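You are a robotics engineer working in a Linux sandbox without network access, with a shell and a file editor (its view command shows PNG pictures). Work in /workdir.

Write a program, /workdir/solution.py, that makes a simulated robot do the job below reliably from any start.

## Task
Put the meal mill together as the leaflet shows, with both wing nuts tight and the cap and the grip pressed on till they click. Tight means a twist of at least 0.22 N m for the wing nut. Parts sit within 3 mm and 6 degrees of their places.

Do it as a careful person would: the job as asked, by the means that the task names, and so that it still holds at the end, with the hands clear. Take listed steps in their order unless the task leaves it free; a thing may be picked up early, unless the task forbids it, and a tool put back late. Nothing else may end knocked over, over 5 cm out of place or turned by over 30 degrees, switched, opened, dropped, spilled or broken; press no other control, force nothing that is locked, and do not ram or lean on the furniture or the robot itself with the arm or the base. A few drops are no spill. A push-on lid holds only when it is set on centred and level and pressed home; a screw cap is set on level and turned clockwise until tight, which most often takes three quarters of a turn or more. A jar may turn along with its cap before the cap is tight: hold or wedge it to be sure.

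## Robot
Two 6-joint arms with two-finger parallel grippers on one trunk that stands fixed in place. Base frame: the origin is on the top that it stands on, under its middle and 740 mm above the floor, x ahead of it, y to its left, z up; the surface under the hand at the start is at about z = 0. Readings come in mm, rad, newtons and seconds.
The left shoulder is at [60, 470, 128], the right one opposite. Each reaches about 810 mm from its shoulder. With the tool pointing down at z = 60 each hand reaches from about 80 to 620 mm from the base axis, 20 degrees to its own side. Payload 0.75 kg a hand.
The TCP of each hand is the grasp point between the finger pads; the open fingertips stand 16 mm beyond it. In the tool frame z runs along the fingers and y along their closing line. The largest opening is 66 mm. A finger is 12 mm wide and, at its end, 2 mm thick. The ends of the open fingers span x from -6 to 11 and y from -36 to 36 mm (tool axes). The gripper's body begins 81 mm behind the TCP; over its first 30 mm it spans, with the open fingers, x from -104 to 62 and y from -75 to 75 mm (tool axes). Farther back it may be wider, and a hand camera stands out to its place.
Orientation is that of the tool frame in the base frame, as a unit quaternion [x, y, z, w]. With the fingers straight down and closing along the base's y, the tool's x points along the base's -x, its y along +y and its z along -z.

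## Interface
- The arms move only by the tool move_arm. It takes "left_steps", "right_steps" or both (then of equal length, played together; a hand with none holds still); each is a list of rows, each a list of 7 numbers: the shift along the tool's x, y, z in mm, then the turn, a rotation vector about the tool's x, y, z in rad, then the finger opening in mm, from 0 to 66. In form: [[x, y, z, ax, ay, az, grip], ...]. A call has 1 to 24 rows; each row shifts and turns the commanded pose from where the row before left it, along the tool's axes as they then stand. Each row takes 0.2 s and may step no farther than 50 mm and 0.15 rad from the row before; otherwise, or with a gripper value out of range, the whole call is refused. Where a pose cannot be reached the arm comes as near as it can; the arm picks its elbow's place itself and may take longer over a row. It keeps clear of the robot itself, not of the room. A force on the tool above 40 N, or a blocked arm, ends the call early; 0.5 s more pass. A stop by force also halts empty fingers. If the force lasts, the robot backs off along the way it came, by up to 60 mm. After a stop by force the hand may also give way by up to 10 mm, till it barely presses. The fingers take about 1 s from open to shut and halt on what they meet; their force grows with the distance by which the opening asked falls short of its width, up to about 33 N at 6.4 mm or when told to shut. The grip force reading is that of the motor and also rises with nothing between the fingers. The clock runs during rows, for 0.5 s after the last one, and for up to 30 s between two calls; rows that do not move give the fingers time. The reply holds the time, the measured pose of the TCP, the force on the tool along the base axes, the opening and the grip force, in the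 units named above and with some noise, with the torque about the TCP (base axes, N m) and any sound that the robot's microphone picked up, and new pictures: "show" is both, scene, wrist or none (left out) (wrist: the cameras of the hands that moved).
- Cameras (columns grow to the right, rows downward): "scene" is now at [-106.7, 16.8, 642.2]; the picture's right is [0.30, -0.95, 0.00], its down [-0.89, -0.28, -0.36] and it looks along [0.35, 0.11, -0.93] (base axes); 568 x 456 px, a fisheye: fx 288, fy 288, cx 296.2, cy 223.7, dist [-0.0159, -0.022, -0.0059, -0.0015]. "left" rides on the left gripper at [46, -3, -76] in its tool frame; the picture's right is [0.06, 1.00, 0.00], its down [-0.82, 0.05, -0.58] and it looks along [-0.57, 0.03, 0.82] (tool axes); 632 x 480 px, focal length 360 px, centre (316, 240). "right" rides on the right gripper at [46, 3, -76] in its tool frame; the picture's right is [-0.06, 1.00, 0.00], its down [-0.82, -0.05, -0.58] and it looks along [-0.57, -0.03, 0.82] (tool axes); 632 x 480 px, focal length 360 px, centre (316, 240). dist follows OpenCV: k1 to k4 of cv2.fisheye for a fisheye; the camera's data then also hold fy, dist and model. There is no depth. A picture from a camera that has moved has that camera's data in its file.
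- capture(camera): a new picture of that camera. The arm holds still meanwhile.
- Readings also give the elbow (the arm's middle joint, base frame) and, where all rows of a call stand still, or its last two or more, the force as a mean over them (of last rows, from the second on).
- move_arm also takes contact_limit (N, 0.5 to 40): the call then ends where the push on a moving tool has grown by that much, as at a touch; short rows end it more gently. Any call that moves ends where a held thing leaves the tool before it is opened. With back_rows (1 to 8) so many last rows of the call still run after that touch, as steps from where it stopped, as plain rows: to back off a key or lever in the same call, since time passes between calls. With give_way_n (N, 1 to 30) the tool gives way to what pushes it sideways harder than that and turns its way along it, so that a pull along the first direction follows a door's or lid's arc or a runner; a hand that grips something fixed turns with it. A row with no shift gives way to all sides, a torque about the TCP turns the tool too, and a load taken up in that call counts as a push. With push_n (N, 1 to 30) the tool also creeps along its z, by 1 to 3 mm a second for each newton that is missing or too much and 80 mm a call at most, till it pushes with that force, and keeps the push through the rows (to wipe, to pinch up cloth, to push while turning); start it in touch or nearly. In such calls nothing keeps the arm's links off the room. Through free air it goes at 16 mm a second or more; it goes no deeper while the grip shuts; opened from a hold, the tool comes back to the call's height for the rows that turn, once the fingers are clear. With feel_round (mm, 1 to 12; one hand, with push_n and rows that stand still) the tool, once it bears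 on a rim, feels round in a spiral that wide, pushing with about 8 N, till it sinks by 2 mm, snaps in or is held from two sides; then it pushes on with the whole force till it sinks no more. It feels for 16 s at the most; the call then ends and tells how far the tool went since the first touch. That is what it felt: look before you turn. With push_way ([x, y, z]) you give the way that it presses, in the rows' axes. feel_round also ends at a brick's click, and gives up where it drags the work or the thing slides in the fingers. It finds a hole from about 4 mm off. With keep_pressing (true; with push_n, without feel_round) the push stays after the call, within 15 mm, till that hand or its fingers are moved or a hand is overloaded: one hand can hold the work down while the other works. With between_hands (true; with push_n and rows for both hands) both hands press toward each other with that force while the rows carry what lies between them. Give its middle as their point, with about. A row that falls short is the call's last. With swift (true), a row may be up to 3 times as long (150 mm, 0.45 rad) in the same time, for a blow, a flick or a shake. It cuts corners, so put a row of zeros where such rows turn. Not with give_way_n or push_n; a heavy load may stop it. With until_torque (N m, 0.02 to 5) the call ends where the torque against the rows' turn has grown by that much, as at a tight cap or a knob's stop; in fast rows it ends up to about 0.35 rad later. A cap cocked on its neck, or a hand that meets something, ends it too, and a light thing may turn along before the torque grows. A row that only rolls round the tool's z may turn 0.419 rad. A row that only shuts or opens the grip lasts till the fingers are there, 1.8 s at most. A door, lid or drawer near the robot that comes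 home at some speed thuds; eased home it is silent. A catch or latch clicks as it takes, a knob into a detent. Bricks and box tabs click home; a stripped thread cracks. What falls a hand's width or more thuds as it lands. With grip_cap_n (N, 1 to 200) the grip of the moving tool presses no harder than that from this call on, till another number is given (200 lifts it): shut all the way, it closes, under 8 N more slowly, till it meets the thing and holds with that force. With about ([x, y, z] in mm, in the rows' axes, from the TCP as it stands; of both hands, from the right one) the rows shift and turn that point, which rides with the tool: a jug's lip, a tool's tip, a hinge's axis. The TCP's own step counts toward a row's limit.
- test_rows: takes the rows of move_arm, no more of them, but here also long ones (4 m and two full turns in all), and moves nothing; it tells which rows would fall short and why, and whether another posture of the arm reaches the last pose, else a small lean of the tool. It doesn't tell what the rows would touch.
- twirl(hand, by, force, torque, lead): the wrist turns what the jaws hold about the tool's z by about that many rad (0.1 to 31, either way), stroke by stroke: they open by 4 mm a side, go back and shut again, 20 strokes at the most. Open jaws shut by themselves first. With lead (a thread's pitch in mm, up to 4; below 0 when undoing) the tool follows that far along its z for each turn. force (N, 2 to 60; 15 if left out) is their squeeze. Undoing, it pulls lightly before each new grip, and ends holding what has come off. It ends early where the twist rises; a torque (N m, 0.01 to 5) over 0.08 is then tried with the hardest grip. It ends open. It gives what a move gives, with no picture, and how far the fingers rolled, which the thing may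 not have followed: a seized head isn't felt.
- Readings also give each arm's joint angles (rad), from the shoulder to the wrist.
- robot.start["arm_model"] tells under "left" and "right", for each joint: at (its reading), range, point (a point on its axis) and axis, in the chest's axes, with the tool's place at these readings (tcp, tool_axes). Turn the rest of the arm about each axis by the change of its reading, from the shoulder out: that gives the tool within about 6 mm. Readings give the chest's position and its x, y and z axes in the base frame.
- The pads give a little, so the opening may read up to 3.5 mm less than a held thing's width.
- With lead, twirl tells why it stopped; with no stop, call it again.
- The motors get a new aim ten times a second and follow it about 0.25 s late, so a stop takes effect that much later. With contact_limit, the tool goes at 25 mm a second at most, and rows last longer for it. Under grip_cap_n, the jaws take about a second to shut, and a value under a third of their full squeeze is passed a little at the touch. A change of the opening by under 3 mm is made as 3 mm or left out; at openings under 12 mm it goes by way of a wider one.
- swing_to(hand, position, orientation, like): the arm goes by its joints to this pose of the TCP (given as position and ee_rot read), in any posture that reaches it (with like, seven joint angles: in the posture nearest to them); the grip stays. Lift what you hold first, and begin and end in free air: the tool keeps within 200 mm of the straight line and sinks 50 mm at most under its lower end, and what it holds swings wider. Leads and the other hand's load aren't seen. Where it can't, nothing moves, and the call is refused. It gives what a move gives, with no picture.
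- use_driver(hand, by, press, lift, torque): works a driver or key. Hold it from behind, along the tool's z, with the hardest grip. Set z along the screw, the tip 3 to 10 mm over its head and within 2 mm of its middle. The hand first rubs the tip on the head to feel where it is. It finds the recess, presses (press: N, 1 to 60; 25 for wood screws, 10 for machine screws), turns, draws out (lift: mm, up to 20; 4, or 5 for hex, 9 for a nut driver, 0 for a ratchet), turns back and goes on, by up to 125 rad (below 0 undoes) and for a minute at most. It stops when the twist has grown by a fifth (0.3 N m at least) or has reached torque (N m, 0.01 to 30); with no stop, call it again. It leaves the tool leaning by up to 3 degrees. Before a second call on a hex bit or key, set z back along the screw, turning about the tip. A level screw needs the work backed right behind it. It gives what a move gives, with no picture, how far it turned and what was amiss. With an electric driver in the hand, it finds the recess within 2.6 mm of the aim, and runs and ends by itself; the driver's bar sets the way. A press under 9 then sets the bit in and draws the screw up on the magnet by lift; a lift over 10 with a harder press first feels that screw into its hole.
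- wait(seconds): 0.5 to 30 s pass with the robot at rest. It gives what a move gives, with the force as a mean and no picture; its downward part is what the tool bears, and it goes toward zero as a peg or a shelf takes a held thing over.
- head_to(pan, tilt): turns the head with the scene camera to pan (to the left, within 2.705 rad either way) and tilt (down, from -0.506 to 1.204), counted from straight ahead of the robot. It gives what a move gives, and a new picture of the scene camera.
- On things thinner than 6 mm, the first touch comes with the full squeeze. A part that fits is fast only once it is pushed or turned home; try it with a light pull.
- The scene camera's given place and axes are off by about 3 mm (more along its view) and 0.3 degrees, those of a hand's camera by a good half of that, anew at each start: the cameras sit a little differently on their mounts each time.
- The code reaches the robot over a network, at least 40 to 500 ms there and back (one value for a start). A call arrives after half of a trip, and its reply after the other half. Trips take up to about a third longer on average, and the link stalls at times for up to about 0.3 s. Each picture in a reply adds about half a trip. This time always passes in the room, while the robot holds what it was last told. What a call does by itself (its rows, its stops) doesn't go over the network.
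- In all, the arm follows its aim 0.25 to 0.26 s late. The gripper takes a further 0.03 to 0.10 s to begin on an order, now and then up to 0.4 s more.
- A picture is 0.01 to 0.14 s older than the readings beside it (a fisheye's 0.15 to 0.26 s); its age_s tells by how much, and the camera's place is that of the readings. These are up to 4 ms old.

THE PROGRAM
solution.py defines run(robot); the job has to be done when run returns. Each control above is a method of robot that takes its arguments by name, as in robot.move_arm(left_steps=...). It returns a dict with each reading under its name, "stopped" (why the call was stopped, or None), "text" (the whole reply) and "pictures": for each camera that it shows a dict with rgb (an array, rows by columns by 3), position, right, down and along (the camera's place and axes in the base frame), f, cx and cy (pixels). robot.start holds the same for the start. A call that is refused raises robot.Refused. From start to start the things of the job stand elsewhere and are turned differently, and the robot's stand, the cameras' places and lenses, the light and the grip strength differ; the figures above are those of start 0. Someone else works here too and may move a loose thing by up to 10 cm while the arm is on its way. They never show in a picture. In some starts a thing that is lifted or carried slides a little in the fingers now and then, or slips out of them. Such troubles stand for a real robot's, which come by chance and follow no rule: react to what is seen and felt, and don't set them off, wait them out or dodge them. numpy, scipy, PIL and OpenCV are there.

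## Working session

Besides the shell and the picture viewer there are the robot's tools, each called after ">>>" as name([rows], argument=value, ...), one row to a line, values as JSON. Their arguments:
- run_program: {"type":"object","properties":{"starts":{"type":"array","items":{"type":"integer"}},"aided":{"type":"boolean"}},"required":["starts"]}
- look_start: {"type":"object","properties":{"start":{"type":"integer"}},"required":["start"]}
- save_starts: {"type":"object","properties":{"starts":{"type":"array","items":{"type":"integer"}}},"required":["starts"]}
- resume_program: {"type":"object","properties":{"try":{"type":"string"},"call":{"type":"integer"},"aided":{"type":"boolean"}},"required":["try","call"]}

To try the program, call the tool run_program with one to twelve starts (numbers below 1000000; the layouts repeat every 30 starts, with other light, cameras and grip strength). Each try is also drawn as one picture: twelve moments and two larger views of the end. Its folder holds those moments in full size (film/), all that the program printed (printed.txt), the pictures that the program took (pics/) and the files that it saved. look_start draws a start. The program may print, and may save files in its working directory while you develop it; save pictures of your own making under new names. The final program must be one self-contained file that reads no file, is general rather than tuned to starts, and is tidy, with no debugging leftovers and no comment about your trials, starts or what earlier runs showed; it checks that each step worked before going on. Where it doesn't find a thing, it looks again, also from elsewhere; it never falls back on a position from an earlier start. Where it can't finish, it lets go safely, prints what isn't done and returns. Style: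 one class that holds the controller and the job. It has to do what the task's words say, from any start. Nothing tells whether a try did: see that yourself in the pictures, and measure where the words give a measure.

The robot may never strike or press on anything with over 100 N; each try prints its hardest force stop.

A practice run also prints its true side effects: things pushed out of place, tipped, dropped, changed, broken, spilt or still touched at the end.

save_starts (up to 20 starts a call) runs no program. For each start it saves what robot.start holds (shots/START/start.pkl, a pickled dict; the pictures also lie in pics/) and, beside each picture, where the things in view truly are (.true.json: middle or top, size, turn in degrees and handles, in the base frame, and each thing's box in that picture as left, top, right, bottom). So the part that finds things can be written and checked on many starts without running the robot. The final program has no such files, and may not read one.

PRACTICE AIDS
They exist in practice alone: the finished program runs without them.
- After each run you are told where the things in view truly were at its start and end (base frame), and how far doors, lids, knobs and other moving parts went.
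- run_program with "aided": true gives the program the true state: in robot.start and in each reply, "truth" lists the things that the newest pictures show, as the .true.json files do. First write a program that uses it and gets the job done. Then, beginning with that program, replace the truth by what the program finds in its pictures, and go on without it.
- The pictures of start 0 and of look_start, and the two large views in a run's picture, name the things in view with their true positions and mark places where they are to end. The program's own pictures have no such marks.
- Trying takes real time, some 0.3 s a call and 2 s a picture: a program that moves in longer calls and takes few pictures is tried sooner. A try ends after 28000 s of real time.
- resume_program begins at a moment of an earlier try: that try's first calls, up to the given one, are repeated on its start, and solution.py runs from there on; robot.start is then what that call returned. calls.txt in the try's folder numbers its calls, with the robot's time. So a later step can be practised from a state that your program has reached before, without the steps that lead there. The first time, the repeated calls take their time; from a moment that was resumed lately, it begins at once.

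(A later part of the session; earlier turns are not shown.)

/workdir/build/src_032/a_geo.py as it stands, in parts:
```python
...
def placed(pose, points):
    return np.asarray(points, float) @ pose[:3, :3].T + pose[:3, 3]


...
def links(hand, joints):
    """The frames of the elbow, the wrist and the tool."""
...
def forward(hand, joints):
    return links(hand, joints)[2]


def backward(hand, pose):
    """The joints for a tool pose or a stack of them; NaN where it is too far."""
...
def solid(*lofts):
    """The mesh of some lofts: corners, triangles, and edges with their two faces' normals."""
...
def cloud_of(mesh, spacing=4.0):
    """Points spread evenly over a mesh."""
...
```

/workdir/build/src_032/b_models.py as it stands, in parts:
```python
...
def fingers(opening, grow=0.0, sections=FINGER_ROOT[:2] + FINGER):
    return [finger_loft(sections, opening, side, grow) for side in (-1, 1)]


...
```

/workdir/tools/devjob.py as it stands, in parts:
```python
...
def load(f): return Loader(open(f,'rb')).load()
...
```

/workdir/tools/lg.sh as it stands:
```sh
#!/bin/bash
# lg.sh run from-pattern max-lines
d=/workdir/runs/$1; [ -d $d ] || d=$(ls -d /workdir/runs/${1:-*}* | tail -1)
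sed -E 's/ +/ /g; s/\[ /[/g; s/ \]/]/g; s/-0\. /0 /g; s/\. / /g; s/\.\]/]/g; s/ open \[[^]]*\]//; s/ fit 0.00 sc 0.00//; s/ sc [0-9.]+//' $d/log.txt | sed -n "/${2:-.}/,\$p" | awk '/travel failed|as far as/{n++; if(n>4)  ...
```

View /workdir/view/a.png

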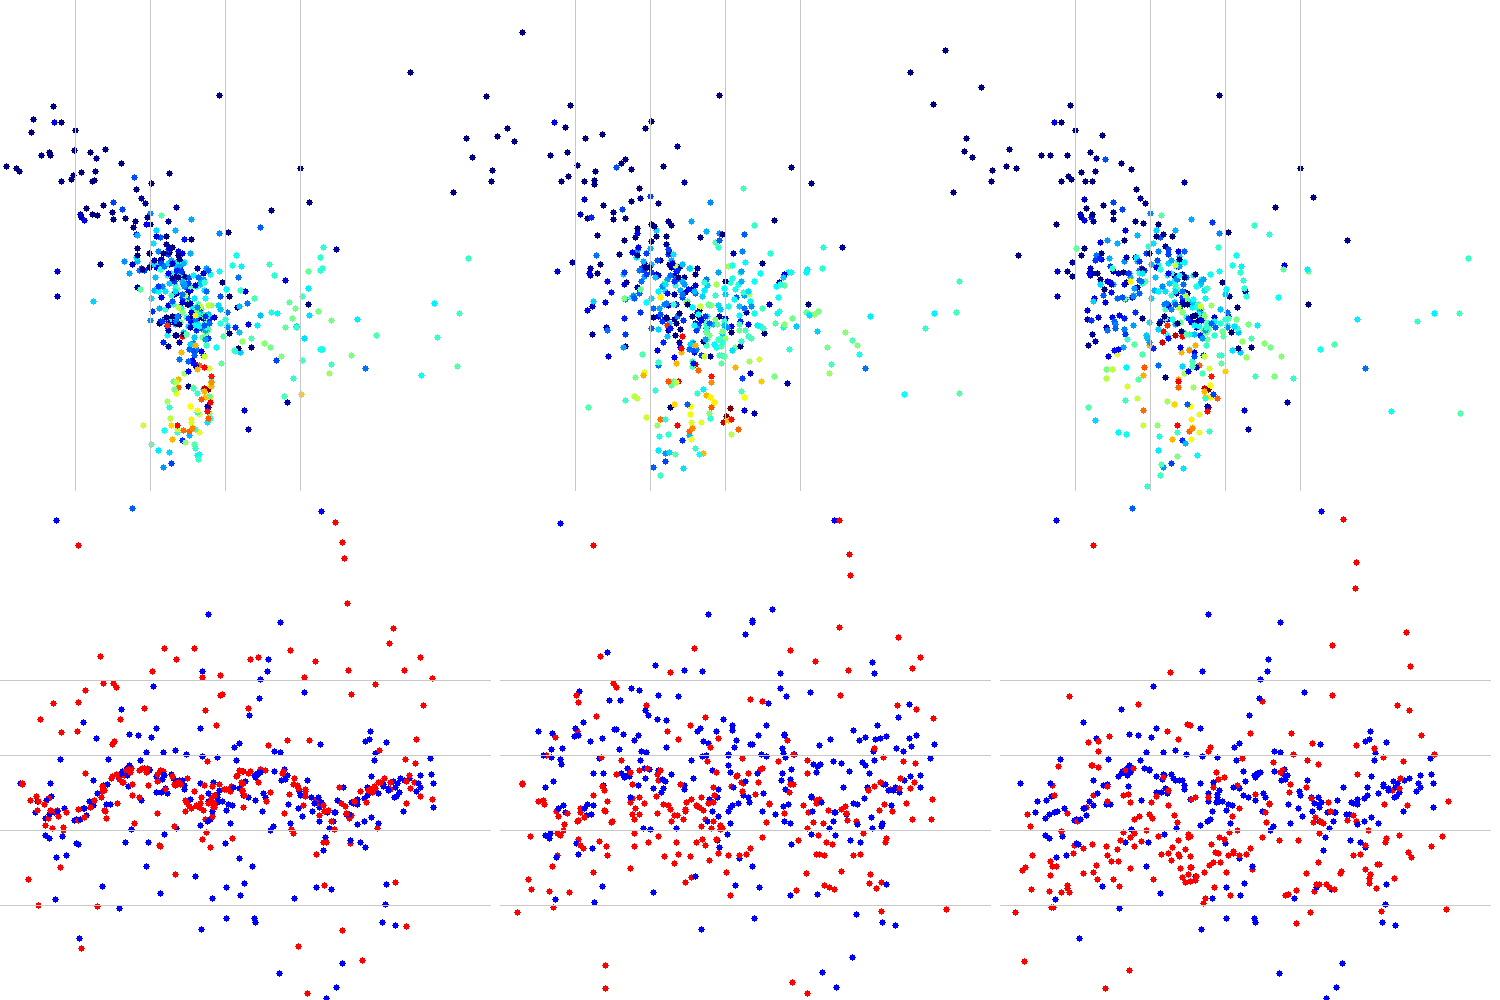

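```bash
cd /workdir; export OMP_NUM_THREADS=1 OPENBLAS_NUM_THREADS=1; cat > /tmp/body5.py <<'E'
import sys;sys.path[:0]=['/workdir/tools']
from devjob import *
np.set_printoptions(suppress=True,linewidth=220,precision=1)
B,OK=pickle.load(open('/tmp/bound.pkl','rb'))
def groups(o): return [cloud_of(solid(*fingers(o)),14)]+[cloud_of(solid(b),14) for b in HAND_BODY]
G={o:groups(o) for o in (10,66)}
gid={o:np.concatenate([np.full(len(g),i) for i,g in enumerate(G[o])]) for o in G};GP={o:np.concatenate(G[o]) for o in G}
def prep(b):
    h,T,o=b[:3];q=backward(h,T);el=links(h,q)[0][:3,3]-SHOULDER[h];P=placed(T,GP[o])-SHOULDER[h]
    keep=norm(P[:,:2],axis=1)<230;P=P[keep];g=gid[o][keep]
    s=np.clip(P@el/(el@el),0,1);du=norm(P-s[:,None]*el,axis=1)
    return P,g,du,s*306,placed(rz(-SIDE[h]*q[0]),P),q,GP[o][keep]
D=[prep(b) for b in B];E=[prep(b) for b in OK]
def parts(x,d):
    P,g,du,s,Pt,q,_=d;off=np.r_[0,x[8:12]][g]
    f=norm(np.maximum(np.c_[abs(P[:,:2])-x[0],P[:,2]-x[1]],0),axis=1)-x[2]
    t=norm(np.maximum(np.c_[abs(Pt[:,0])-x[3],abs(Pt[:,1])-x[4],Pt[:,2]-x[5]],0),axis=1)-x[6]
    return np.array([f+off,t+off,du-x[7]+off])
def gapf(x,d): return parts(x,d).min(initial=99)
def res(x): return np.r_[[gapf(x,d) for d in D],[min(0,gapf(x,d)) for d in E]]
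x=np.array([34,-60,72,20,20,0,60,60,0,0,0,0.])
r=least_squares(res,x,loss='soft_l1',f_scale=2,diff_step=None,x_scale=5);print(r.x)
e=res(r.x);print(np.percentile(e[:len(D)],[1,5,25,50,75,95,99]),np.percentile(e[len(D):],[0,1,5]))
C=Counter()
for d,v in zip(D,e):
    p=parts(r.x,d);k,i=np.unravel_index(p.argmin(),p.shape);C[k,d[1][i]]+=1
    if abs(v)>9: print(round(v),k,d[1][i],d[6][i],d[0][i],d[5].round(2).tolist())
print(C)
E
python /tmp/body5.py
```

```text
[  38.7  -84.7   72.1  231.2   35.  -360.2  223.9   45.9    2.2    8.6    9.3    0. ]
[-18.  -13.   -4.4   0.2   5.5  11.5  15.4] [-15.3 -12.7  -6. ]
10 0 0 [-27.  57. -44.] [106.4  35.2 -37.4] [-0.63, -0.26, 2.59, 0.18, 1.02, 2.1]
12 2 2 [ 66. -13. -92.] [ 22.3 -24.6  42.2] [2.24, -1.12, 2.79, -0.81, 1.68, 0.97]
12 0 0 [ 15.7  48.  -18.5] [111.9  32.4 -44.2] [0.32, -0.44, 2.65, -0.36, 1.09, 1.25]
-12 0 0 [ -1.3 -32.6  16. ] [ 53.7  96.7 -78.8] [-0.95, 0.06, 2.38, -0.03, 1.39, -1.77]
10 0 3 [-105.   28.  -91.] [-14.5  96.5 -39.9] [-1.5, -0.4, 2.71, 0.6, 0.79, 1.73]
24 0 3 [-105.    -5.6  -91. ] [  39.2 -116.3  -45.5] [1.68, -0.2, 2.66, -1.03, 0.74, -2.07]
-11 0 0 [-27. -57. -44.] [  98.8  -50.4 -108. ] [0.26, 0.18, 2.57, 0.55, 1.25, 2.48]
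-20 0 0 [ 8.5 32.6 16. ] [ 60.7 -36.4 -37. ] [0.38, -0.42, 2.53, 0.07, 1.47, 1.17]
10 0 0 [ 27.  57. -44.] [ -42.4 -109.2  -42.9] [2.22, -0.23, 2.58, -0.36, 1.02, 1.57]
-13 0 2 [ 66. -13. -66.] [ 32.4  64.8 -41.9] [-1.19, -0.49, 2.79, -0.06, 0.83, 0.02]
11 0 0 [-1.3 34.3 16. ] [111.9 -24.1 -45.2] [0.09, -0.66, 2.58, -0.09, 1.32, 2.93]
-15 0 3 [-105.  -28.  -91.] [ 48.8 -47.7 -38.9] [0.55, -0.12, 2.68, 0.85, 1.2, 2.11]
12 0 3 [-105.    18.7 -106.7] [ 69.1 102.8 -59.7] [-0.98, -0.14, 2.65, -0.89, 0.59, -2.09]
-16 0 0 [  8.5 -34.3  16. ] [  79.6  -77.5 -109. ] [0.5, -0.03, 2.51, -0.02, 1.27, 0.09]
9 0 0 [ 15.7 -48.  -18.5] [  27.  -113.6  -53.1] [1.15, -0.39, 2.6, 0.36, 1.14, -2.25]
9 0 2 [ 66.  13. -66.] [  -9.1 -106.   -56.7] [1.39, -0.52, 2.83, 0.24, 0.53, 0.16]
14 0 0 [ -8.2 -43.5  -7. ] [ -7.3 122.6 -65.9] [-1.46, -0.35, 2.58, -0.01, 1.07, -2.22]
-27 0 2 [ 66.  13. -66.] [ 45.5  55.5 -52.5] [-1.39, -0.3, 2.79, 0.73, 1.24, -1.35]
12 0 0 [ -1.3 -32.6  16. ] [-13.4 118.9 -60.4] [-1.16, -0.23, 2.49, -0.23, 1.33, -1.96]
-12 0 0 [  8.5 -34.3  16. ] [  86.9   74.4 -117.3] [-1.09, -0.23, 2.65, 0.05, 1.08, -0.01]
-13 0 0 [ 8.5 32.6 16. ] [  85.2  -74.9 -114.9] [0.97, -0.32, 2.67, 0.03, 1.08, -0.17]
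10 2 0 [-27. -57. -44.] [ 30.  -34.8  41.7] [2.0, -0.69, 2.64, -0.47, 1.62, -1.51]
13 2 2 [ 66.  13. -92.] [ 32.8 -25.   28.1] [-0.45, -1.18, 2.83, 0.83, 1.53, -1.05]
10 0 0 [ -1.3 -32.6  16. ] [ -39.9 -110.4  -45. ] [1.58, -0.16, 2.4, 0.32, 1.55, -2.87]
-10 0 0 [10.9 38.9  4.5] [ 37.1 -99.9 -76.5] [1.36, -0.15, 2.51, 0.03, 1.23, 0.75]
-11 0 2 [ 66. -13. -66.] [-34.4 -67.  -40.5] [2.02, -0.31, 2.73, -0.25, 0.96, 0.41]
-16 0 0 [  8.5 -34.3  16. ] [  23.4   95.1 -101. ] [-1.26, 0.11, 2.43, -0.2, 1.45, 0.31]
-19 0 0 [  8.5 -34.3  16. ] [ -68.8  -82.4 -107.5] [2.13, 0.11, 2.43, -0.06, 1.29, -0.47]
9 0 1 [ 22. -76. -75.] [108.8  33.1 -47.5] [-0.65, -0.2, 2.67, 0.8, 0.93, -2.37]
12 0 1 [ 22.  76. -75.] [ -1.3  89.2 -19.6] [-1.76, -0.22, 2.63, 0.63, 1.31, 0.07]
-17 0 1 [ 22. -76. -75.] [ 51.4  44.1 -33.8] [-0.85, -0.96, 2.9, 0.06, 0.65, -1.28]
-13 0 0 [ 8.5 -6.3 16. ] [  68.5   90.2 -105.7] [-0.73, -0.19, 2.58, -0.14, 1.18, 0.14]
14 0 2 [ 66.   13.  -83.3] [  13.4 -103.4  -41.1] [1.96, -0.49, 2.85, -0.97, 0.75, 1.27]
-9 0 0 [-4.8 10.9  4.5] [-65.2 -95.7 -91.8] [2.31, 0.19, 2.38, -0.11, 1.45, 2.58]
12 0 0 [-4.8 10.9  4.5] [  -1.3 -117.5  -55.4] [1.17, -0.5, 2.62, 0.23, 1.26, 2.05]
-9 0 1 [ 22.  76. -75.] [ 63.   38.3 -29. ] [-0.69, -0.52, 2.76, -0.23, 0.86, 1.87]
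-11 0 3 [-105.  -28.  -91.] [ 35.9 -50.2 -33.9] [0.23, -0.85, 2.88, -0.19, 0.68, -2.21]
24 0 0 [ -8.2 -15.5  -7. ] [ -93.3 -118.3  -86.9] [2.66, 0.1, 2.43, -0.42, 1.34, -0.95]
17 2 1 [ 22.  -76.  -91.5] [48.1  9.6 48.3] [-2.06, -1.33, 2.77, 0.54, 1.34, -1.53]
-11 0 0 [-4.8 10.9  4.5] [ 72.7 -89.6 -97.4] [0.9, 0.08, 2.44, -0.04, 1.34, 2.62]
-16 2 1 [-22.  76. -75.] [-19.7 -15.9  12.1] [1.72, -1.24, 2.8, -0.01, 1.15, 2.08]
-9 0 1 [-22. -76. -75.] [ 71.1 -36.4 -33.6] [0.24, -0.63, 2.8, -0.32, 0.84, -0.96]
11 0 0 [ 15.7  20.  -18.5] [ -37.4 -113.3  -47.9] [2.16, -0.46, 2.64, -0.26, 1.14, 1.47]
-12 0 0 [ -3.4  20.  -18.5] [ 50.5  97.9 -79.9] [-1.1, -0.27, 2.66, -0.01, 1.06, 1.82]
-12 0 1 [-22. -76. -75.] [ 34.9 -52.8 -28.9] [1.23, -0.48, 2.77, -0.18, 0.85, -1.71]
-12 0 0 [ 8.5 -6.3 16. ] [ 45.6 -98.8 -84.9] [0.69, 0.12, 2.42, 0.27, 1.51, -1.87]
12 0 0 [ 8.5 -6.3 16. ] [109.3  35.9 -39.7] [-0.76, -0.57, 2.56, 0.25, 1.39, -0.95]
-11 2 1 [ 22.  76. -75.] [25.7  7.8 61.8] [2.42, -1.05, 2.7, -0.67, 1.92, 2.29]
12 0 0 [-11.7  20.  -18.5] [111.4 -21.4 -42.9] [-0.27, -0.62, 2.71, 0.32, 1.12, 1.94]
-14 0 1 [-22.  76. -75.] [ 21.8 -65.3 -35.5] [1.04, -0.35, 2.75, 0.53, 0.99, 0.97]
14 0 1 [ 22.  76. -75.] [116.   33.3 -51.2] [-0.26, 0.05, 2.53, -0.55, 1.21, 2.51]
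-9 0 0 [ 27.  29. -44.] [ 58.4 -96.5 -69. ] [0.55, -0.03, 2.64, 0.6, 1.32, -0.92]
-9 0 0 [ 8.5 -6.3 16. ] [ 71.1 -90.4 -70.2] [1.04, 0.16, 2.31, -0.07, 1.59, -0.56]
12 2 0 [-27.  57. -44.] [-11.5  35.3  67.2] [0.59, -0.79, 2.58, 0.54, 1.81, -2.75]
-10 0 0 [  8.5 -34.3  16. ] [  42.1  100.8 -100.6] [1.43, 0.3, 2.32, -0.22, 1.43, 1.98]
10 0 0 [-27.  57. -44.] [-38.9 108.9 -41.7] [1.97, -0.42, 2.64, 0.02, 0.87, -2.16]
11 0 0 [-8.2 43.5 -7. ] [104.7  -8.1 -34. ] [0.16, -0.77, 2.66, -0.15, 1.11, -1.69]
-12 0 0 [10.9 38.9  4.5] [ 54.8  96.7 -97.6] [1.33, -0.01, 2.5, -0.25, 1.17, -0.77]
15 0 0 [ -1.3 -32.6  16. ] [-24.6 114.3 -40.6] [1.87, -0.77, 2.61, -0.13, 1.21, 2.17]
11 0 1 [-22.  76. -75.] [-62.  104.2 -43.2] [2.02, -0.44, 2.72, -0.47, 0.7, -0.82]
10 0 0 [-27. -57. -44.] [114.1 -23.3 -51. ] [0.07, -0.3, 2.63, -0.2, 0.89, 2.02]
-9 0 0 [-27. -57. -44.] [ 48.1  97.7 -66. ] [0.75, -0.43, 2.76, 0.09, 0.74, 2.41]
12 0 0 [ 27.  57. -44.] [ -9.2 103.7 -31.1] [1.74, -0.54, 2.67, -0.41, 1.11, -0.0]
12 0 0 [ 15.7  48.  -18.5] [  2.9 115.9 -52.3] [1.41, -0.48, 2.63, 0.01, 1.0, -0.96]
10 0 0 [10.9 33.4  4.5] [114.2 -42.1 -53.5] [-1.17, -0.29, 2.61, 0.47, 1.28, -1.42]
-20 0 0 [ 8.5 32.6 16. ] [  57.1   87.6 -121.8] [1.02, -0.13, 2.6, -0.18, 1.17, 0.3]
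-17 0 0 [-1.3 34.3 16. ] [  -3.1   94.2 -142.5] [1.1, 0.2, 2.54, 0.35, 1.32, 2.35]
-12 0 0 [ 8.5 32.6 16. ] [  28.1   99.1 -113.1] [1.55, -0.03, 2.53, -0.28, 1.32, 0.56]
-18 0 0 [ 8.5 32.6 16. ] [ 48.8 -66.9 -39.2] [-1.5, -0.12, 2.47, 0.33, 1.59, -2.27]
-12 0 0 [  8.5 -34.3  16. ] [ 66.4  28.9 -31.1] [0.98, -0.64, 2.59, -0.21, 1.45, 1.5]
-16 0 2 [ 66.  13. -66.] [ 59.7 -55.1 -45.6] [-0.57, -0.05, 2.65, -0.55, 1.32, 1.13]
-16 0 2 [ 66.  13. -66.] [ 62.3 -47.9 -43.9] [-0.7, -0.43, 2.77, 0.01, 0.8, -0.17]
11 0 0 [ -8.2 -43.5  -7. ] [-23.8 117.7 -57.4] [1.11, 0.03, 2.5, 0.48, 1.34, 1.29]
10 0 0 [ 27.  57. -44.] [113.6 -17.5 -50.7] [-0.09, -0.35, 2.64, 0.05, 0.87, -1.36]
-21 0 2 [ 66.  13. -66.] [ 37.1 -58.1 -46.6] [-0.79, -0.65, 2.86, -0.49, 0.88, 0.7]
11 0 3 [-105.  -28.  -91.] [108.3  33.1 -61.3] [0.47, -0.33, 2.73, 0.38, 0.37, 2.2]
-12 0 0 [  8.5 -34.3  16. ] [ -3.1  70.6 -34.3] [2.29, -0.3, 2.53, -0.33, 1.58, 2.23]
9 0 1 [-22. -76. -75.] [ 25.  106.4 -43.9] [1.32, -0.47, 2.75, 0.58, 0.76, 0.76]
10 0 0 [ 18.1  52.6 -30. ] [111.3  37.9 -47.1] [0.17, -0.45, 2.63, 0.07, 0.94, -1.13]
11 0 0 [ 27. -57. -44.] [109.1 -41.4 -41.3] [-0.48, -0.29, 2.59, 0.39, 1.09, 0.23]
-16 0 0 [ 8.5 -6.3 16. ] [  52.1   93.7 -101.7] [1.34, -0.06, 2.52, -0.11, 1.28, 0.09]
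15 0 3 [-105.    28.   -97.7] [-33.  112.1 -57.6] [1.54, -0.28, 2.72, -0.3, 0.37, -2.15]
-16 0 3 [-105.  -28.  -91.] [ 58.6  18.4 -42.6] [0.36, -0.71, 2.85, 0.77, 0.92, 1.57]
9 0 0 [ 15.7 -20.  -18.5] [  34.  -115.7  -58.6] [-0.99, -0.44, 2.66, -0.36, 1.2, 2.49]
-11 0 0 [10.9 10.9  4.5] [ 40.  100.1 -98.1] [1.55, -0.01, 2.53, -0.18, 1.25, -0.97]
9 0 3 [-105.   -28.  -106.7] [ 48.  104.3 -56.9] [1.71, -0.08, 2.72, -1.28, 0.66, -2.27]
-11 0 0 [ 8.5 -6.3 16. ] [  14.   -99.5 -110.3] [-1.31, 0.06, 2.48, -0.1, 1.32, 1.62]
12 0 1 [-22.  76. -75.] [107.5 -11.4 -39.4] [-0.3, -0.12, 2.6, 0.62, 1.07, -2.86]
-11 0 1 [-22.  76. -75.] [ 39.7  44.9 -26.3] [0.85, -0.64, 2.8, 0.4, 0.95, -2.65]
-10 2 1 [-22. -76. -75.] [18.  15.  25.7] [2.14, -1.28, 2.76, -0.55, 1.42, 2.61]
11 0 1 [-22. -76. -75.] [ 67.4 -12.2  -8.6] [0.01, -0.5, 2.71, -0.08, 0.96, 1.83]
-11 0 0 [-1.3 -4.6 16. ] [  85.4  -78.7 -106.2] [-0.91, -0.08, 2.51, 0.09, 1.25, 1.98]
9 0 0 [ 8.5 -6.3 16. ] [-38.7 111.4 -48.3] [2.05, -0.56, 2.56, -0.13, 1.36, 2.02]
-14 0 2 [ 66.  13. -66.] [ 59.1  44.7 -40.2] [0.9, -0.8, 2.87, -0.47, 0.81, 0.54]
-16 0 2 [ 66. -13. -66.] [ 41.   86.4 -82.7] [1.77, 0.02, 2.76, -0.94, 1.03, 1.63]
11 0 0 [-27.  29. -44.] [ 98.1  43.6 -27.4] [0.37, -0.56, 2.68, 0.1, 1.02, -2.56]
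13 0 0 [-1.3 -4.6 16. ] [ -1.8 112.3 -42.2] [1.09, -0.24, 2.46, 0.23, 1.56, 2.78]
-11 0 0 [ 15.7 -20.  -18.5] [ 80.8 -83.3 -97.6] [-1.17, 0.11, 2.53, 0.37, 1.23, -0.22]
10 0 0 [ -8.2 -15.5  -7. ] [-21.4 118.9 -66.6] [1.53, -0.33, 2.59, 0.18, 1.18, 1.63]
-18 0 1 [ -22.  -76. -108.] [ 46.  -89.4 -75.1] [-0.82, -0.06, 2.8, -1.17, 0.9, -2.65]
11 0 0 [ 8.5 -6.3 16. ] [114.7 -26.4 -50.2] [0.33, -0.65, 2.64, -0.29, 1.31, 0.45]
10 0 0 [ 8.5 -6.3 16. ] [107.9  -2.2 -40.5] [0.51, -0.12, 2.43, -0.3, 1.62, 1.79]
-14 0 1 [ 22. -76. -75.] [ 50.  -51.3 -31. ] [-0.69, -0.4, 2.74, -0.4, 0.93, 1.96]
16 0 0 [-1.3 -4.6 16. ] [120.9 -24.8 -52.7] [0.18, -0.01, 2.36, -0.21, 1.64, -1.13]
-14 0 1 [ 22. -76. -75.] [ 50.2 -54.1 -32.5] [-0.42, -0.13, 2.69, -0.65, 1.16, 2.26]
-14 0 1 [-22. -76. -75.] [ 18.9 -67.4 -36.3] [-1.76, -0.68, 2.85, 0.46, 0.75, 1.41]
-11 0 0 [-27.  29. -44.] [ 57.2 -93.9 -67.7] [-0.66, 0.03, 2.59, -0.49, 1.26, -1.1]
12 0 3 [-105.  -28. -138.] [ -8.7 110.8 -64.2] [1.77, 0.1, 2.65, -1.26, 0.99, -1.79]
-11 0 0 [-4.8 10.9  4.5] [ 55.6 -97.3 -86.6] [-1.11, 0.07, 2.43, 0.0, 1.4, -1.37]
Counter({(np.int64(0), np.int64(0)): 303, (np.int64(0), np.int64(1)): 81, (np.int64(0), np.int64(2)): 40, (np.int64(0), np.int64(3)): 34, (np.int64(2), np.int64(1)): 9, (np.int64(2), np.int64(3)): 8, (np.int64(1), np.int64(0)): 5, (np.int64(2), np.int64(2)): 3, (np.int64(2), np.int64(0)): 3})
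```

```bash
cd /workdir; export OMP_NUM_THREADS=1 OPENBLAS_NUM_THREADS=1; sed -i '/^def parts/,$d' /tmp/body5.py; cat >> /tmp/body5.py <<'E'
def parts(x,d):
    P,g,du,s,Pt,q,_=d;off=np.r_[0,x[5:9]][g]
    v=np.c_[norm(P[:,:2],axis=1)-x[0],P[:,2]-x[1]]
    f=norm(np.maximum(v,0),axis=1)+np.minimum(v.max(1),0)-x[2]
    return np.array([f+off,du-x[3]+off])
def gapf(x,d): return parts(x,d).min(initial=99)
def res(x): return np.r_[[gapf(x,d) for d in D],[min(0,gapf(x,d)) for d in E]]
x=np.array([100,-52,13,46,0,0,0,0,0.])
r=least_squares(res,x,loss='soft_l1',f_scale=2,x_scale=5);print(r.x)
e=res(r.x);print(np.percentile(e[:len(D)],[1,5,25,50,75,95,99]),np.percentile(e[len(D):],[0,1,5]))
C={}
for d,v in zip(D,e):
    p=parts(r.x,d);k,i=np.unravel_index(p.argmin(),p.shape);C.setdefault((int(k),int(d[1][i])),[]).append(v)
    if v>14: print(round(v),k,d[1][i],d[6][i],d[0][i],d[5].round(2).tolist())
for k in sorted(C): print(k,len(C[k]),np.percentile(C[k],[5,50,95]))
bad,good=pickle.load(open('/tmp/body.pkl','rb'))
out=[]
for b in bad:
    if b[5]<=9 and b[6]<0.11:
        o=int(b[4]);G[o]=groups(o);gid[o]=np.concatenate([np.full(len(g),i) for i,g in enumerate(G[o])]);GP[o]=np.concatenate(G[o])
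        out.append(gapf(r.x,prep((b[2],forward(b[2],b[3]),o)))+b[5])
print(np.array(out).round())
E
python /tmp/body5.py
```

```text
[ 126.2  -27.   -11.5   44.1 -366.1    3.9    8.1    4.6   -1.8]
[-11.8  -8.8  -3.2   0.1   3.    7.   12.7] [-7.7 -2.2  0. ]
23 0 1 [-22. -76. -75.] [-118.8  -58.   -22.2] [2.66, 0.1, 2.43, -0.42, 1.34, -0.95]
20 1 1 [ 22.  -76.  -91.5] [48.1  9.6 48.3] [-2.06, -1.33, 2.77, 0.54, 1.34, -1.53]
14 1 0 [-27.  57. -44.] [-11.5  35.3  67.2] [0.59, -0.79, 2.58, 0.54, 1.81, -2.75]
(0, 0) 351 [-8.8  0.2  5.6]
(0, 1) 52 [-7.6  0.3  7.9]
(0, 2) 21 [-7.6 -0.8  3.5]
(0, 3) 30 [-8.7  0.7  8.1]
(0, 4) 5 [-2.3 -0.6  8.7]
(1, 0) 4 [ 0.3 10.2 13.9]
(1, 1) 8 [-10.6  -2.5  17.2]
(1, 2) 3 [ 8.8 13.4 13.9]
(1, 3) 12 [-8.3 -2.   9.8]
[-10.   3.  -5.   1.   7.  -3.  -2.  -1.   6.   2.   0.   2.   2.   8.   3.  -4.  -5.  -2.   5.   2.   5.  -4.  -5.  -5.   4.   4.   6.   3.   9.   2.  -5.  -1.   7.   2.  -2.   2.  -6.  -2.  11.   2. -11. -10.  -2.
  -2.   0.  -1.  -5.   3.  -1.   8.   3.   8.  -1.  -3.   2.   4.   4.   3.   6.  11.   7.   0.  -8.]
```

```bash
cd /workdir; W=150 tools/lg.sh 033_start14 "STAGE 9" 400 | grep -v -E "settled|views|hold moved|wings|stroke|TRUE wing nut .{10,30}$" | head -112
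```

```text
STAGE 9 bush
 526 inspect bush d=[0.9 0.5 -0.2] r=[0 0 3] fit 0.89 [524, 526]
 plan bush left pitch 50 final True moves 1 drop 2 to [0 0 0] 1.3s
 529 pre-grasp d=[0 2 2.8] r=[0 0 0] fit 0.06 [529]
 536 inspect bush NO bush d=[0 0 -0] r=[0 0 0] fit 0.06 [533, 536]
 SEARCH bush False
 got [('bush', array([144., 154., 11]), 0.75)] missing []
 547 inspect bush d=[-2 -1.2 -0.2] r=[0 0 5.2] fit 0.88 [545, 547]
 plan bush right pitch -40 final True moves 1 drop 2 to [0 0 0] 0.7s
 553 pre-grasp d=[-0.2 -0.4 -0.7] r=[0 0 0.1] fit 0.71 [553]
 555 grasp d=[0.4 1.7 -0.7] r=[0 0.2 -0.3] 
 558 in hand d=[-6 6.9 -1.4] r=[16.8 13.3 -0.9] fit 0.67 [558]
 568 sighted d=[-0.1 -9.4 8.7] r=[-21.7 1.3 0.2] fit 0.77 [563, 565, 568]
 578 sighted d=[-0.3 0 2.4] r=[-0.6 0.4 0.9] fit 0.83 [573, 575, 578]
 585 gate 63/0 short 1.5 d=[-1.2 0.8 -7.5] r=[0.2 -0.3 0.3] fit 0.83 
 591 gate 33/0 short 2.4 d=[-0.8 3.5 -6.6] r=[0.5 -0.1 0.2] fit 0.86 
 596 gate 10/0 short 6.2 d=[0.5 4.7 -1.8] r=[0.7 -0.3 0.1] fit 0.84 
 599 gate 10/1 short 3.5 d=[1.4 1.7 -4.5] r=[0.1 -0.2 -0.3] fit 0.88 
 607 sighted d=[0.1 0.7 6.4] r=[3.3 0 1.6] fit 0.64 [601, 604, 607]
 615 gate 10/0 short 5.9 d=[-0.1 1.5 -2.1] r=[0.4 0 0.2] fit 0.91 
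 619 gate 10/1 short 6.2 d=[-1.1 1.6 -1.8] r=[0.6 -0.2 -0.1] fit 0.84 
 627 sighted d=[-0.7 0 1.4] r=[0.7 1.1 -1.6] fit 0.53 [621, 624, 627]
 632 gate 10/0 short 4.4 d=[-0.3 2.2 -3.6] r=[0.5 -0.3 -0] fit 0.90 
 635 gate 10/1 short 4.3 d=[-1.5 2.3 -3.7] r=[0.6 -0.2 -0.2] fit 0.87 
 642 sighted d=[-0.8 0.4 4.8] r=[1.9 1.5 -4.4] fit 0.52 [637, 640, 642]
 654 sighted d=[1 -0.1 0.5] r=[-0.8 0.8 1.1] fit 0.56 [648, 651, 654]
 659 gate 10/0 short 7.1 d=[0.3 2.7 -0.8] r=[0.9 -0.1 0.1] fit 0.83 
 663 gate 10/1 short 7.2 d=[-0.5 1.2 -0.8] r=[0.6 -0.4 0.3] fit 0.91 
 TRUE mill shaft [338 -31 150] y-175 t1 ; bush [336 -37 286] y13 t21
 PUT AWAY
 671 set down d=[1.1 -1.3 -0.8] r=[0 0 -0.1] fit 0.68 [669]
 678 inspect bush d=[6.4 -12.2 -0.2] r=[0 0 61.5] fit 0.69 [676, 678]
 plan bush right pitch -44 final True moves 1 drop 2 to [0 0 -0] 0.6s
 681 pre-grasp d=[0.6 1 -0.5] r=[0 0 0] fit 0.73 [681]
 684 grasp d=[-1 -0.5 -0.1] r=[-0.1 0 0.2] 
 687 in hand d=[-0.8 0.3 -0.9] r=[0.1 0.2 -0] fit 0.63 [687]
 696 sighted d=[2.7 -0.5 2.2] r=[-0.5 0.7 1.2] fit 0.83 [692, 694, 696]
 707 sighted d=[-3.9 0.1 0.1] r=[-0.5 0.8 1.1] fit 0.87 [702, 704, 707]
 714 gate 63/0 short 1.0 d=[0 0.4 -8] r=[-0.2 0 0.2] fit 0.90 
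 720 gate 33/0 short 0.2 d=[1.7 0.5 -8.8] r=[-0.2 -0.2 0] fit 0.84 
 725 gate 10/0 short 6.6 d=[2.3 1.8 -1.4] r=[0.7 -0.5 0.1] fit 0.84 
 728 gate 10/1 short -2.0 d=[-0.1 0.6 -10] r=[-0.2 0.2 0.2] fit 1.00 
 733 let go d=[0 0.6 -1] r=[0 0.6 -2.6] fit 0.74 [731, 733]
 TRUE mill shaft [340 -30 150] y-175 t0 ; bush [339 -30 196] y13 t0
CHECKPOINT 10 call 733 real 2534 (robot 2189) clock 1746
STAGE 10 wing nut
 739 inspect wing nut d=[-2.2 0.1 -0.2] r=[0 0 0.1] fit 0.80 [737, 739]
 plan wing nut left pitch 47 final True moves 1 drop 0 to [0 0 0] 0.3s
 743 pre-grasp d=[0.2 0 -1.1] r=[0 0 -0] fit 0.78 [743]
 745 grasp d=[0.4 -0.5 0.2] r=[0 0 0] 
 748 in hand d=[-0.1 1.1 -1.7] r=[0.1 0 0.3] fit 0.92 [748]
 758 sighted d=[3.2 -2 5.4] r=[-0.8 -0.1 0.5] fit 0.35 [752, 755, 758]
 766 sighted d=[0.9 2.5 0.1] r=[-0.2 0.1 0.4] fit 0.49 [760, 763, 766]
 775 gate 5/0 short -0.4 d=[0.6 -0.3 -5.9] r=[-0.4 0 0.2] fit 0.76 
 781 let go d=[-0.3 -0.3 -1.6] r=[-0.9 0.3 0] fit 0.78 [778, 781]
 TRUE mill shaft [340 -30 150] y-175 t0 ; wing nut [340 44 213] y-15 t0
 788 over lean 4 miss 0.7 d=[0 0 -1.3] r=[-0.1 -0.1 0.1] [785]
 897 nut -0.7 over its bottom d=[0 0 0] r=[0 0 -0] fit 0.87 [897]
 TRUE bridge [339 -30 190] y90 t0 ; wing nut [340 44 206] y73 t0
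 tight True most 36.12831551628262
CHECKPOINT 11 call 897 real 3042 (robot 2677) clock 2229
STAGE 11 wing nut
 904 inspect wing nut d=[-2.4 0.3 -0.1] r=[0 0 -1.1] fit 0.77 [901, 904]
 plan wing nut left pitch -72 final False moves 2 drop 0 to [426 316 8] 5.6s
 912 pre-grasp d=[1.2 -0.8 -0.3] r=[0 0.1 0.7] fit 0.64 [912]
 915 grasp d=[0.5 -0.8 1.4] r=[-0.3 -0.2 -0] 
 918 in hand d=[0 0.6 -1.3] r=[-0.4 1.3 0] fit 0.76 [918]
 923 set down d=[-0.5 -0.6 -1.7] r=[0 0 -0.4] fit 0.79 [921]
 929 inspect wing nut d=[-0.4 -1.2 -0.2] r=[0 0 -0.5] fit 0.85 [927, 929]
 plan wing nut left pitch 84 final True moves 1 drop 0 to [0 0 0] 0.3s
 933 pre-grasp d=[-1 1 -0.5] r=[-0.1 0 -0.3] fit 0.70 [933]
 938 grasp d=[0 0.4 -1.8] r=[-0.1 -0.1 0.2] 
 939 bad width 24.2 d=[0 0 0] r=[0 0 0] fit 0.70 
 945 inspect wing nut d=[-2.1 3.5 0.5] r=[0.1 0 -2.2] fit 0.78 [943, 945]
 plan wing nut left pitch -84 final True moves 1 drop 0 to [0 0 0] 0.3s
 948 pre-grasp d=[1.2 -1.6 -0.4] r=[0 0 -1.2] fit 0.53 [948]
 951 grasp d=[0.4 1.4 -2.2] r=[0.1 0.1 0.5] 
 952 bad width 9.5 d=[0 0 -0] r=[0 0 0] fit 0.53 
 958 inspect wing nut d=[0 6.9 0.4] r=[-176.6 -34.6 -0.1] fit 0.80 [956, 958]
 plan wing nut left pitch 74 final True moves 1 drop 0 to [0 0 0] 0.3s
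 961 pre-grasp d=[0.3 1 -0.8] r=[-0.1 0 -0.9] fit 0.68 [961]
 964 grasp d=[1.3 0.2 -2.5] r=[-0.1 0 0.3] 
 965 bad width 24.2 d=[0 0 -0] r=[0 0 0] fit 0.68 
 972 inspect wing nut d=[2 4.4 0.8] r=[0.1 0 -1.7] fit 0.75 [969, 972]
 plan wing nut left pitch -78 final True moves 1 drop 0 to [0 0 0] 0.3s
 975 pre-grasp d=[0.3 -1.2 -1.5] r=[0 0 -0.2] fit 0.73 [975]
 980 grasp d=[1.6 0.8 -2.5] r=[-0.2 -0.2 0.3] 
 983 in hand d=[1 0.2 -1.8] r=[-1 0 -0.1] fit 0.87 [983]
 [989 move_arm] stopped in row 1 (left hand): the held thing left the tool; the commanded pose is now the measured one heard: thud
 travel failed right [0.39 0.03 1.77 0.84 1.3 -1.68]
 994 sighted d=[-0.5 1 5.5] r=[0.3 -0.2 0.4] fit 0.40 [988, 992, 994]
 1000 let go d=[0.6 0.2 2.3] r=[-0.1 -0.1 8] fit 0.13 [998, 1000]
 1005 let go d=[-0.2 0.8 -0.1] r=[0.1 -0.1 5.5] fit 0.08 [1001, 1003, 1005]
 RECOVER wing nut
 SEARCH wing nut False
 got [('wing nut', array([329., -270., 10]), 0.64)] missing []
 1018 inspect wing nut d=[1 -0.3 -0.4] r=[0 0 0.3] fit 0.69 [1016, 1018]
 recovered True
 TRUE mill shaft [340 -30 150] y-175 t0 ; wing nut [340 44 206] y73 t0
 CHECK PAN
 TRUE meal pan [321 -29 25] y-91 t0
 1022 inspect wing nut d=[-0.7 0.6 -0.1] r=[0 0 0.1] fit 0.72 [1020, 1022]
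 plan wing nut right pitch 0 final True moves 1 drop 0 to [0 0 0] 0.4s
 1025 pre-grasp d=[-0.1 0.2 -0.9] r=[0 0 -0.4] fit 0.80 [1025]
 1027 grasp d=[-1 0.6 -0.6] r=[0.1 -0.1 0.5] 
 1030 in hand d=[0.1 -0.4 -0.8] r=[0 0.5 0.2] fit 0.81 [1030]
 1041 sighted d=[0.4 -0.5 1.1] r=[-1.3 0.1 0] fit 0.58 [1035, 1038, 1041]
 1047 gate 5/0 short 2.9 d=[-0.5 0.8 -2.6] r=[0.1 -0.4 0.3] fit 0.84 
 1053 let go d=[0 0 2.4] r=[0 -0.2 1.4] fit 0.10 [1050, 1053]
 1059 let go d=[-0.4 0.3 -4.9] r=[0.1 -0.2 -5.6] fit 0.21 [1054, 1056, 1059]
 RECOVER wing nut
 SEARCH wing nut False
```

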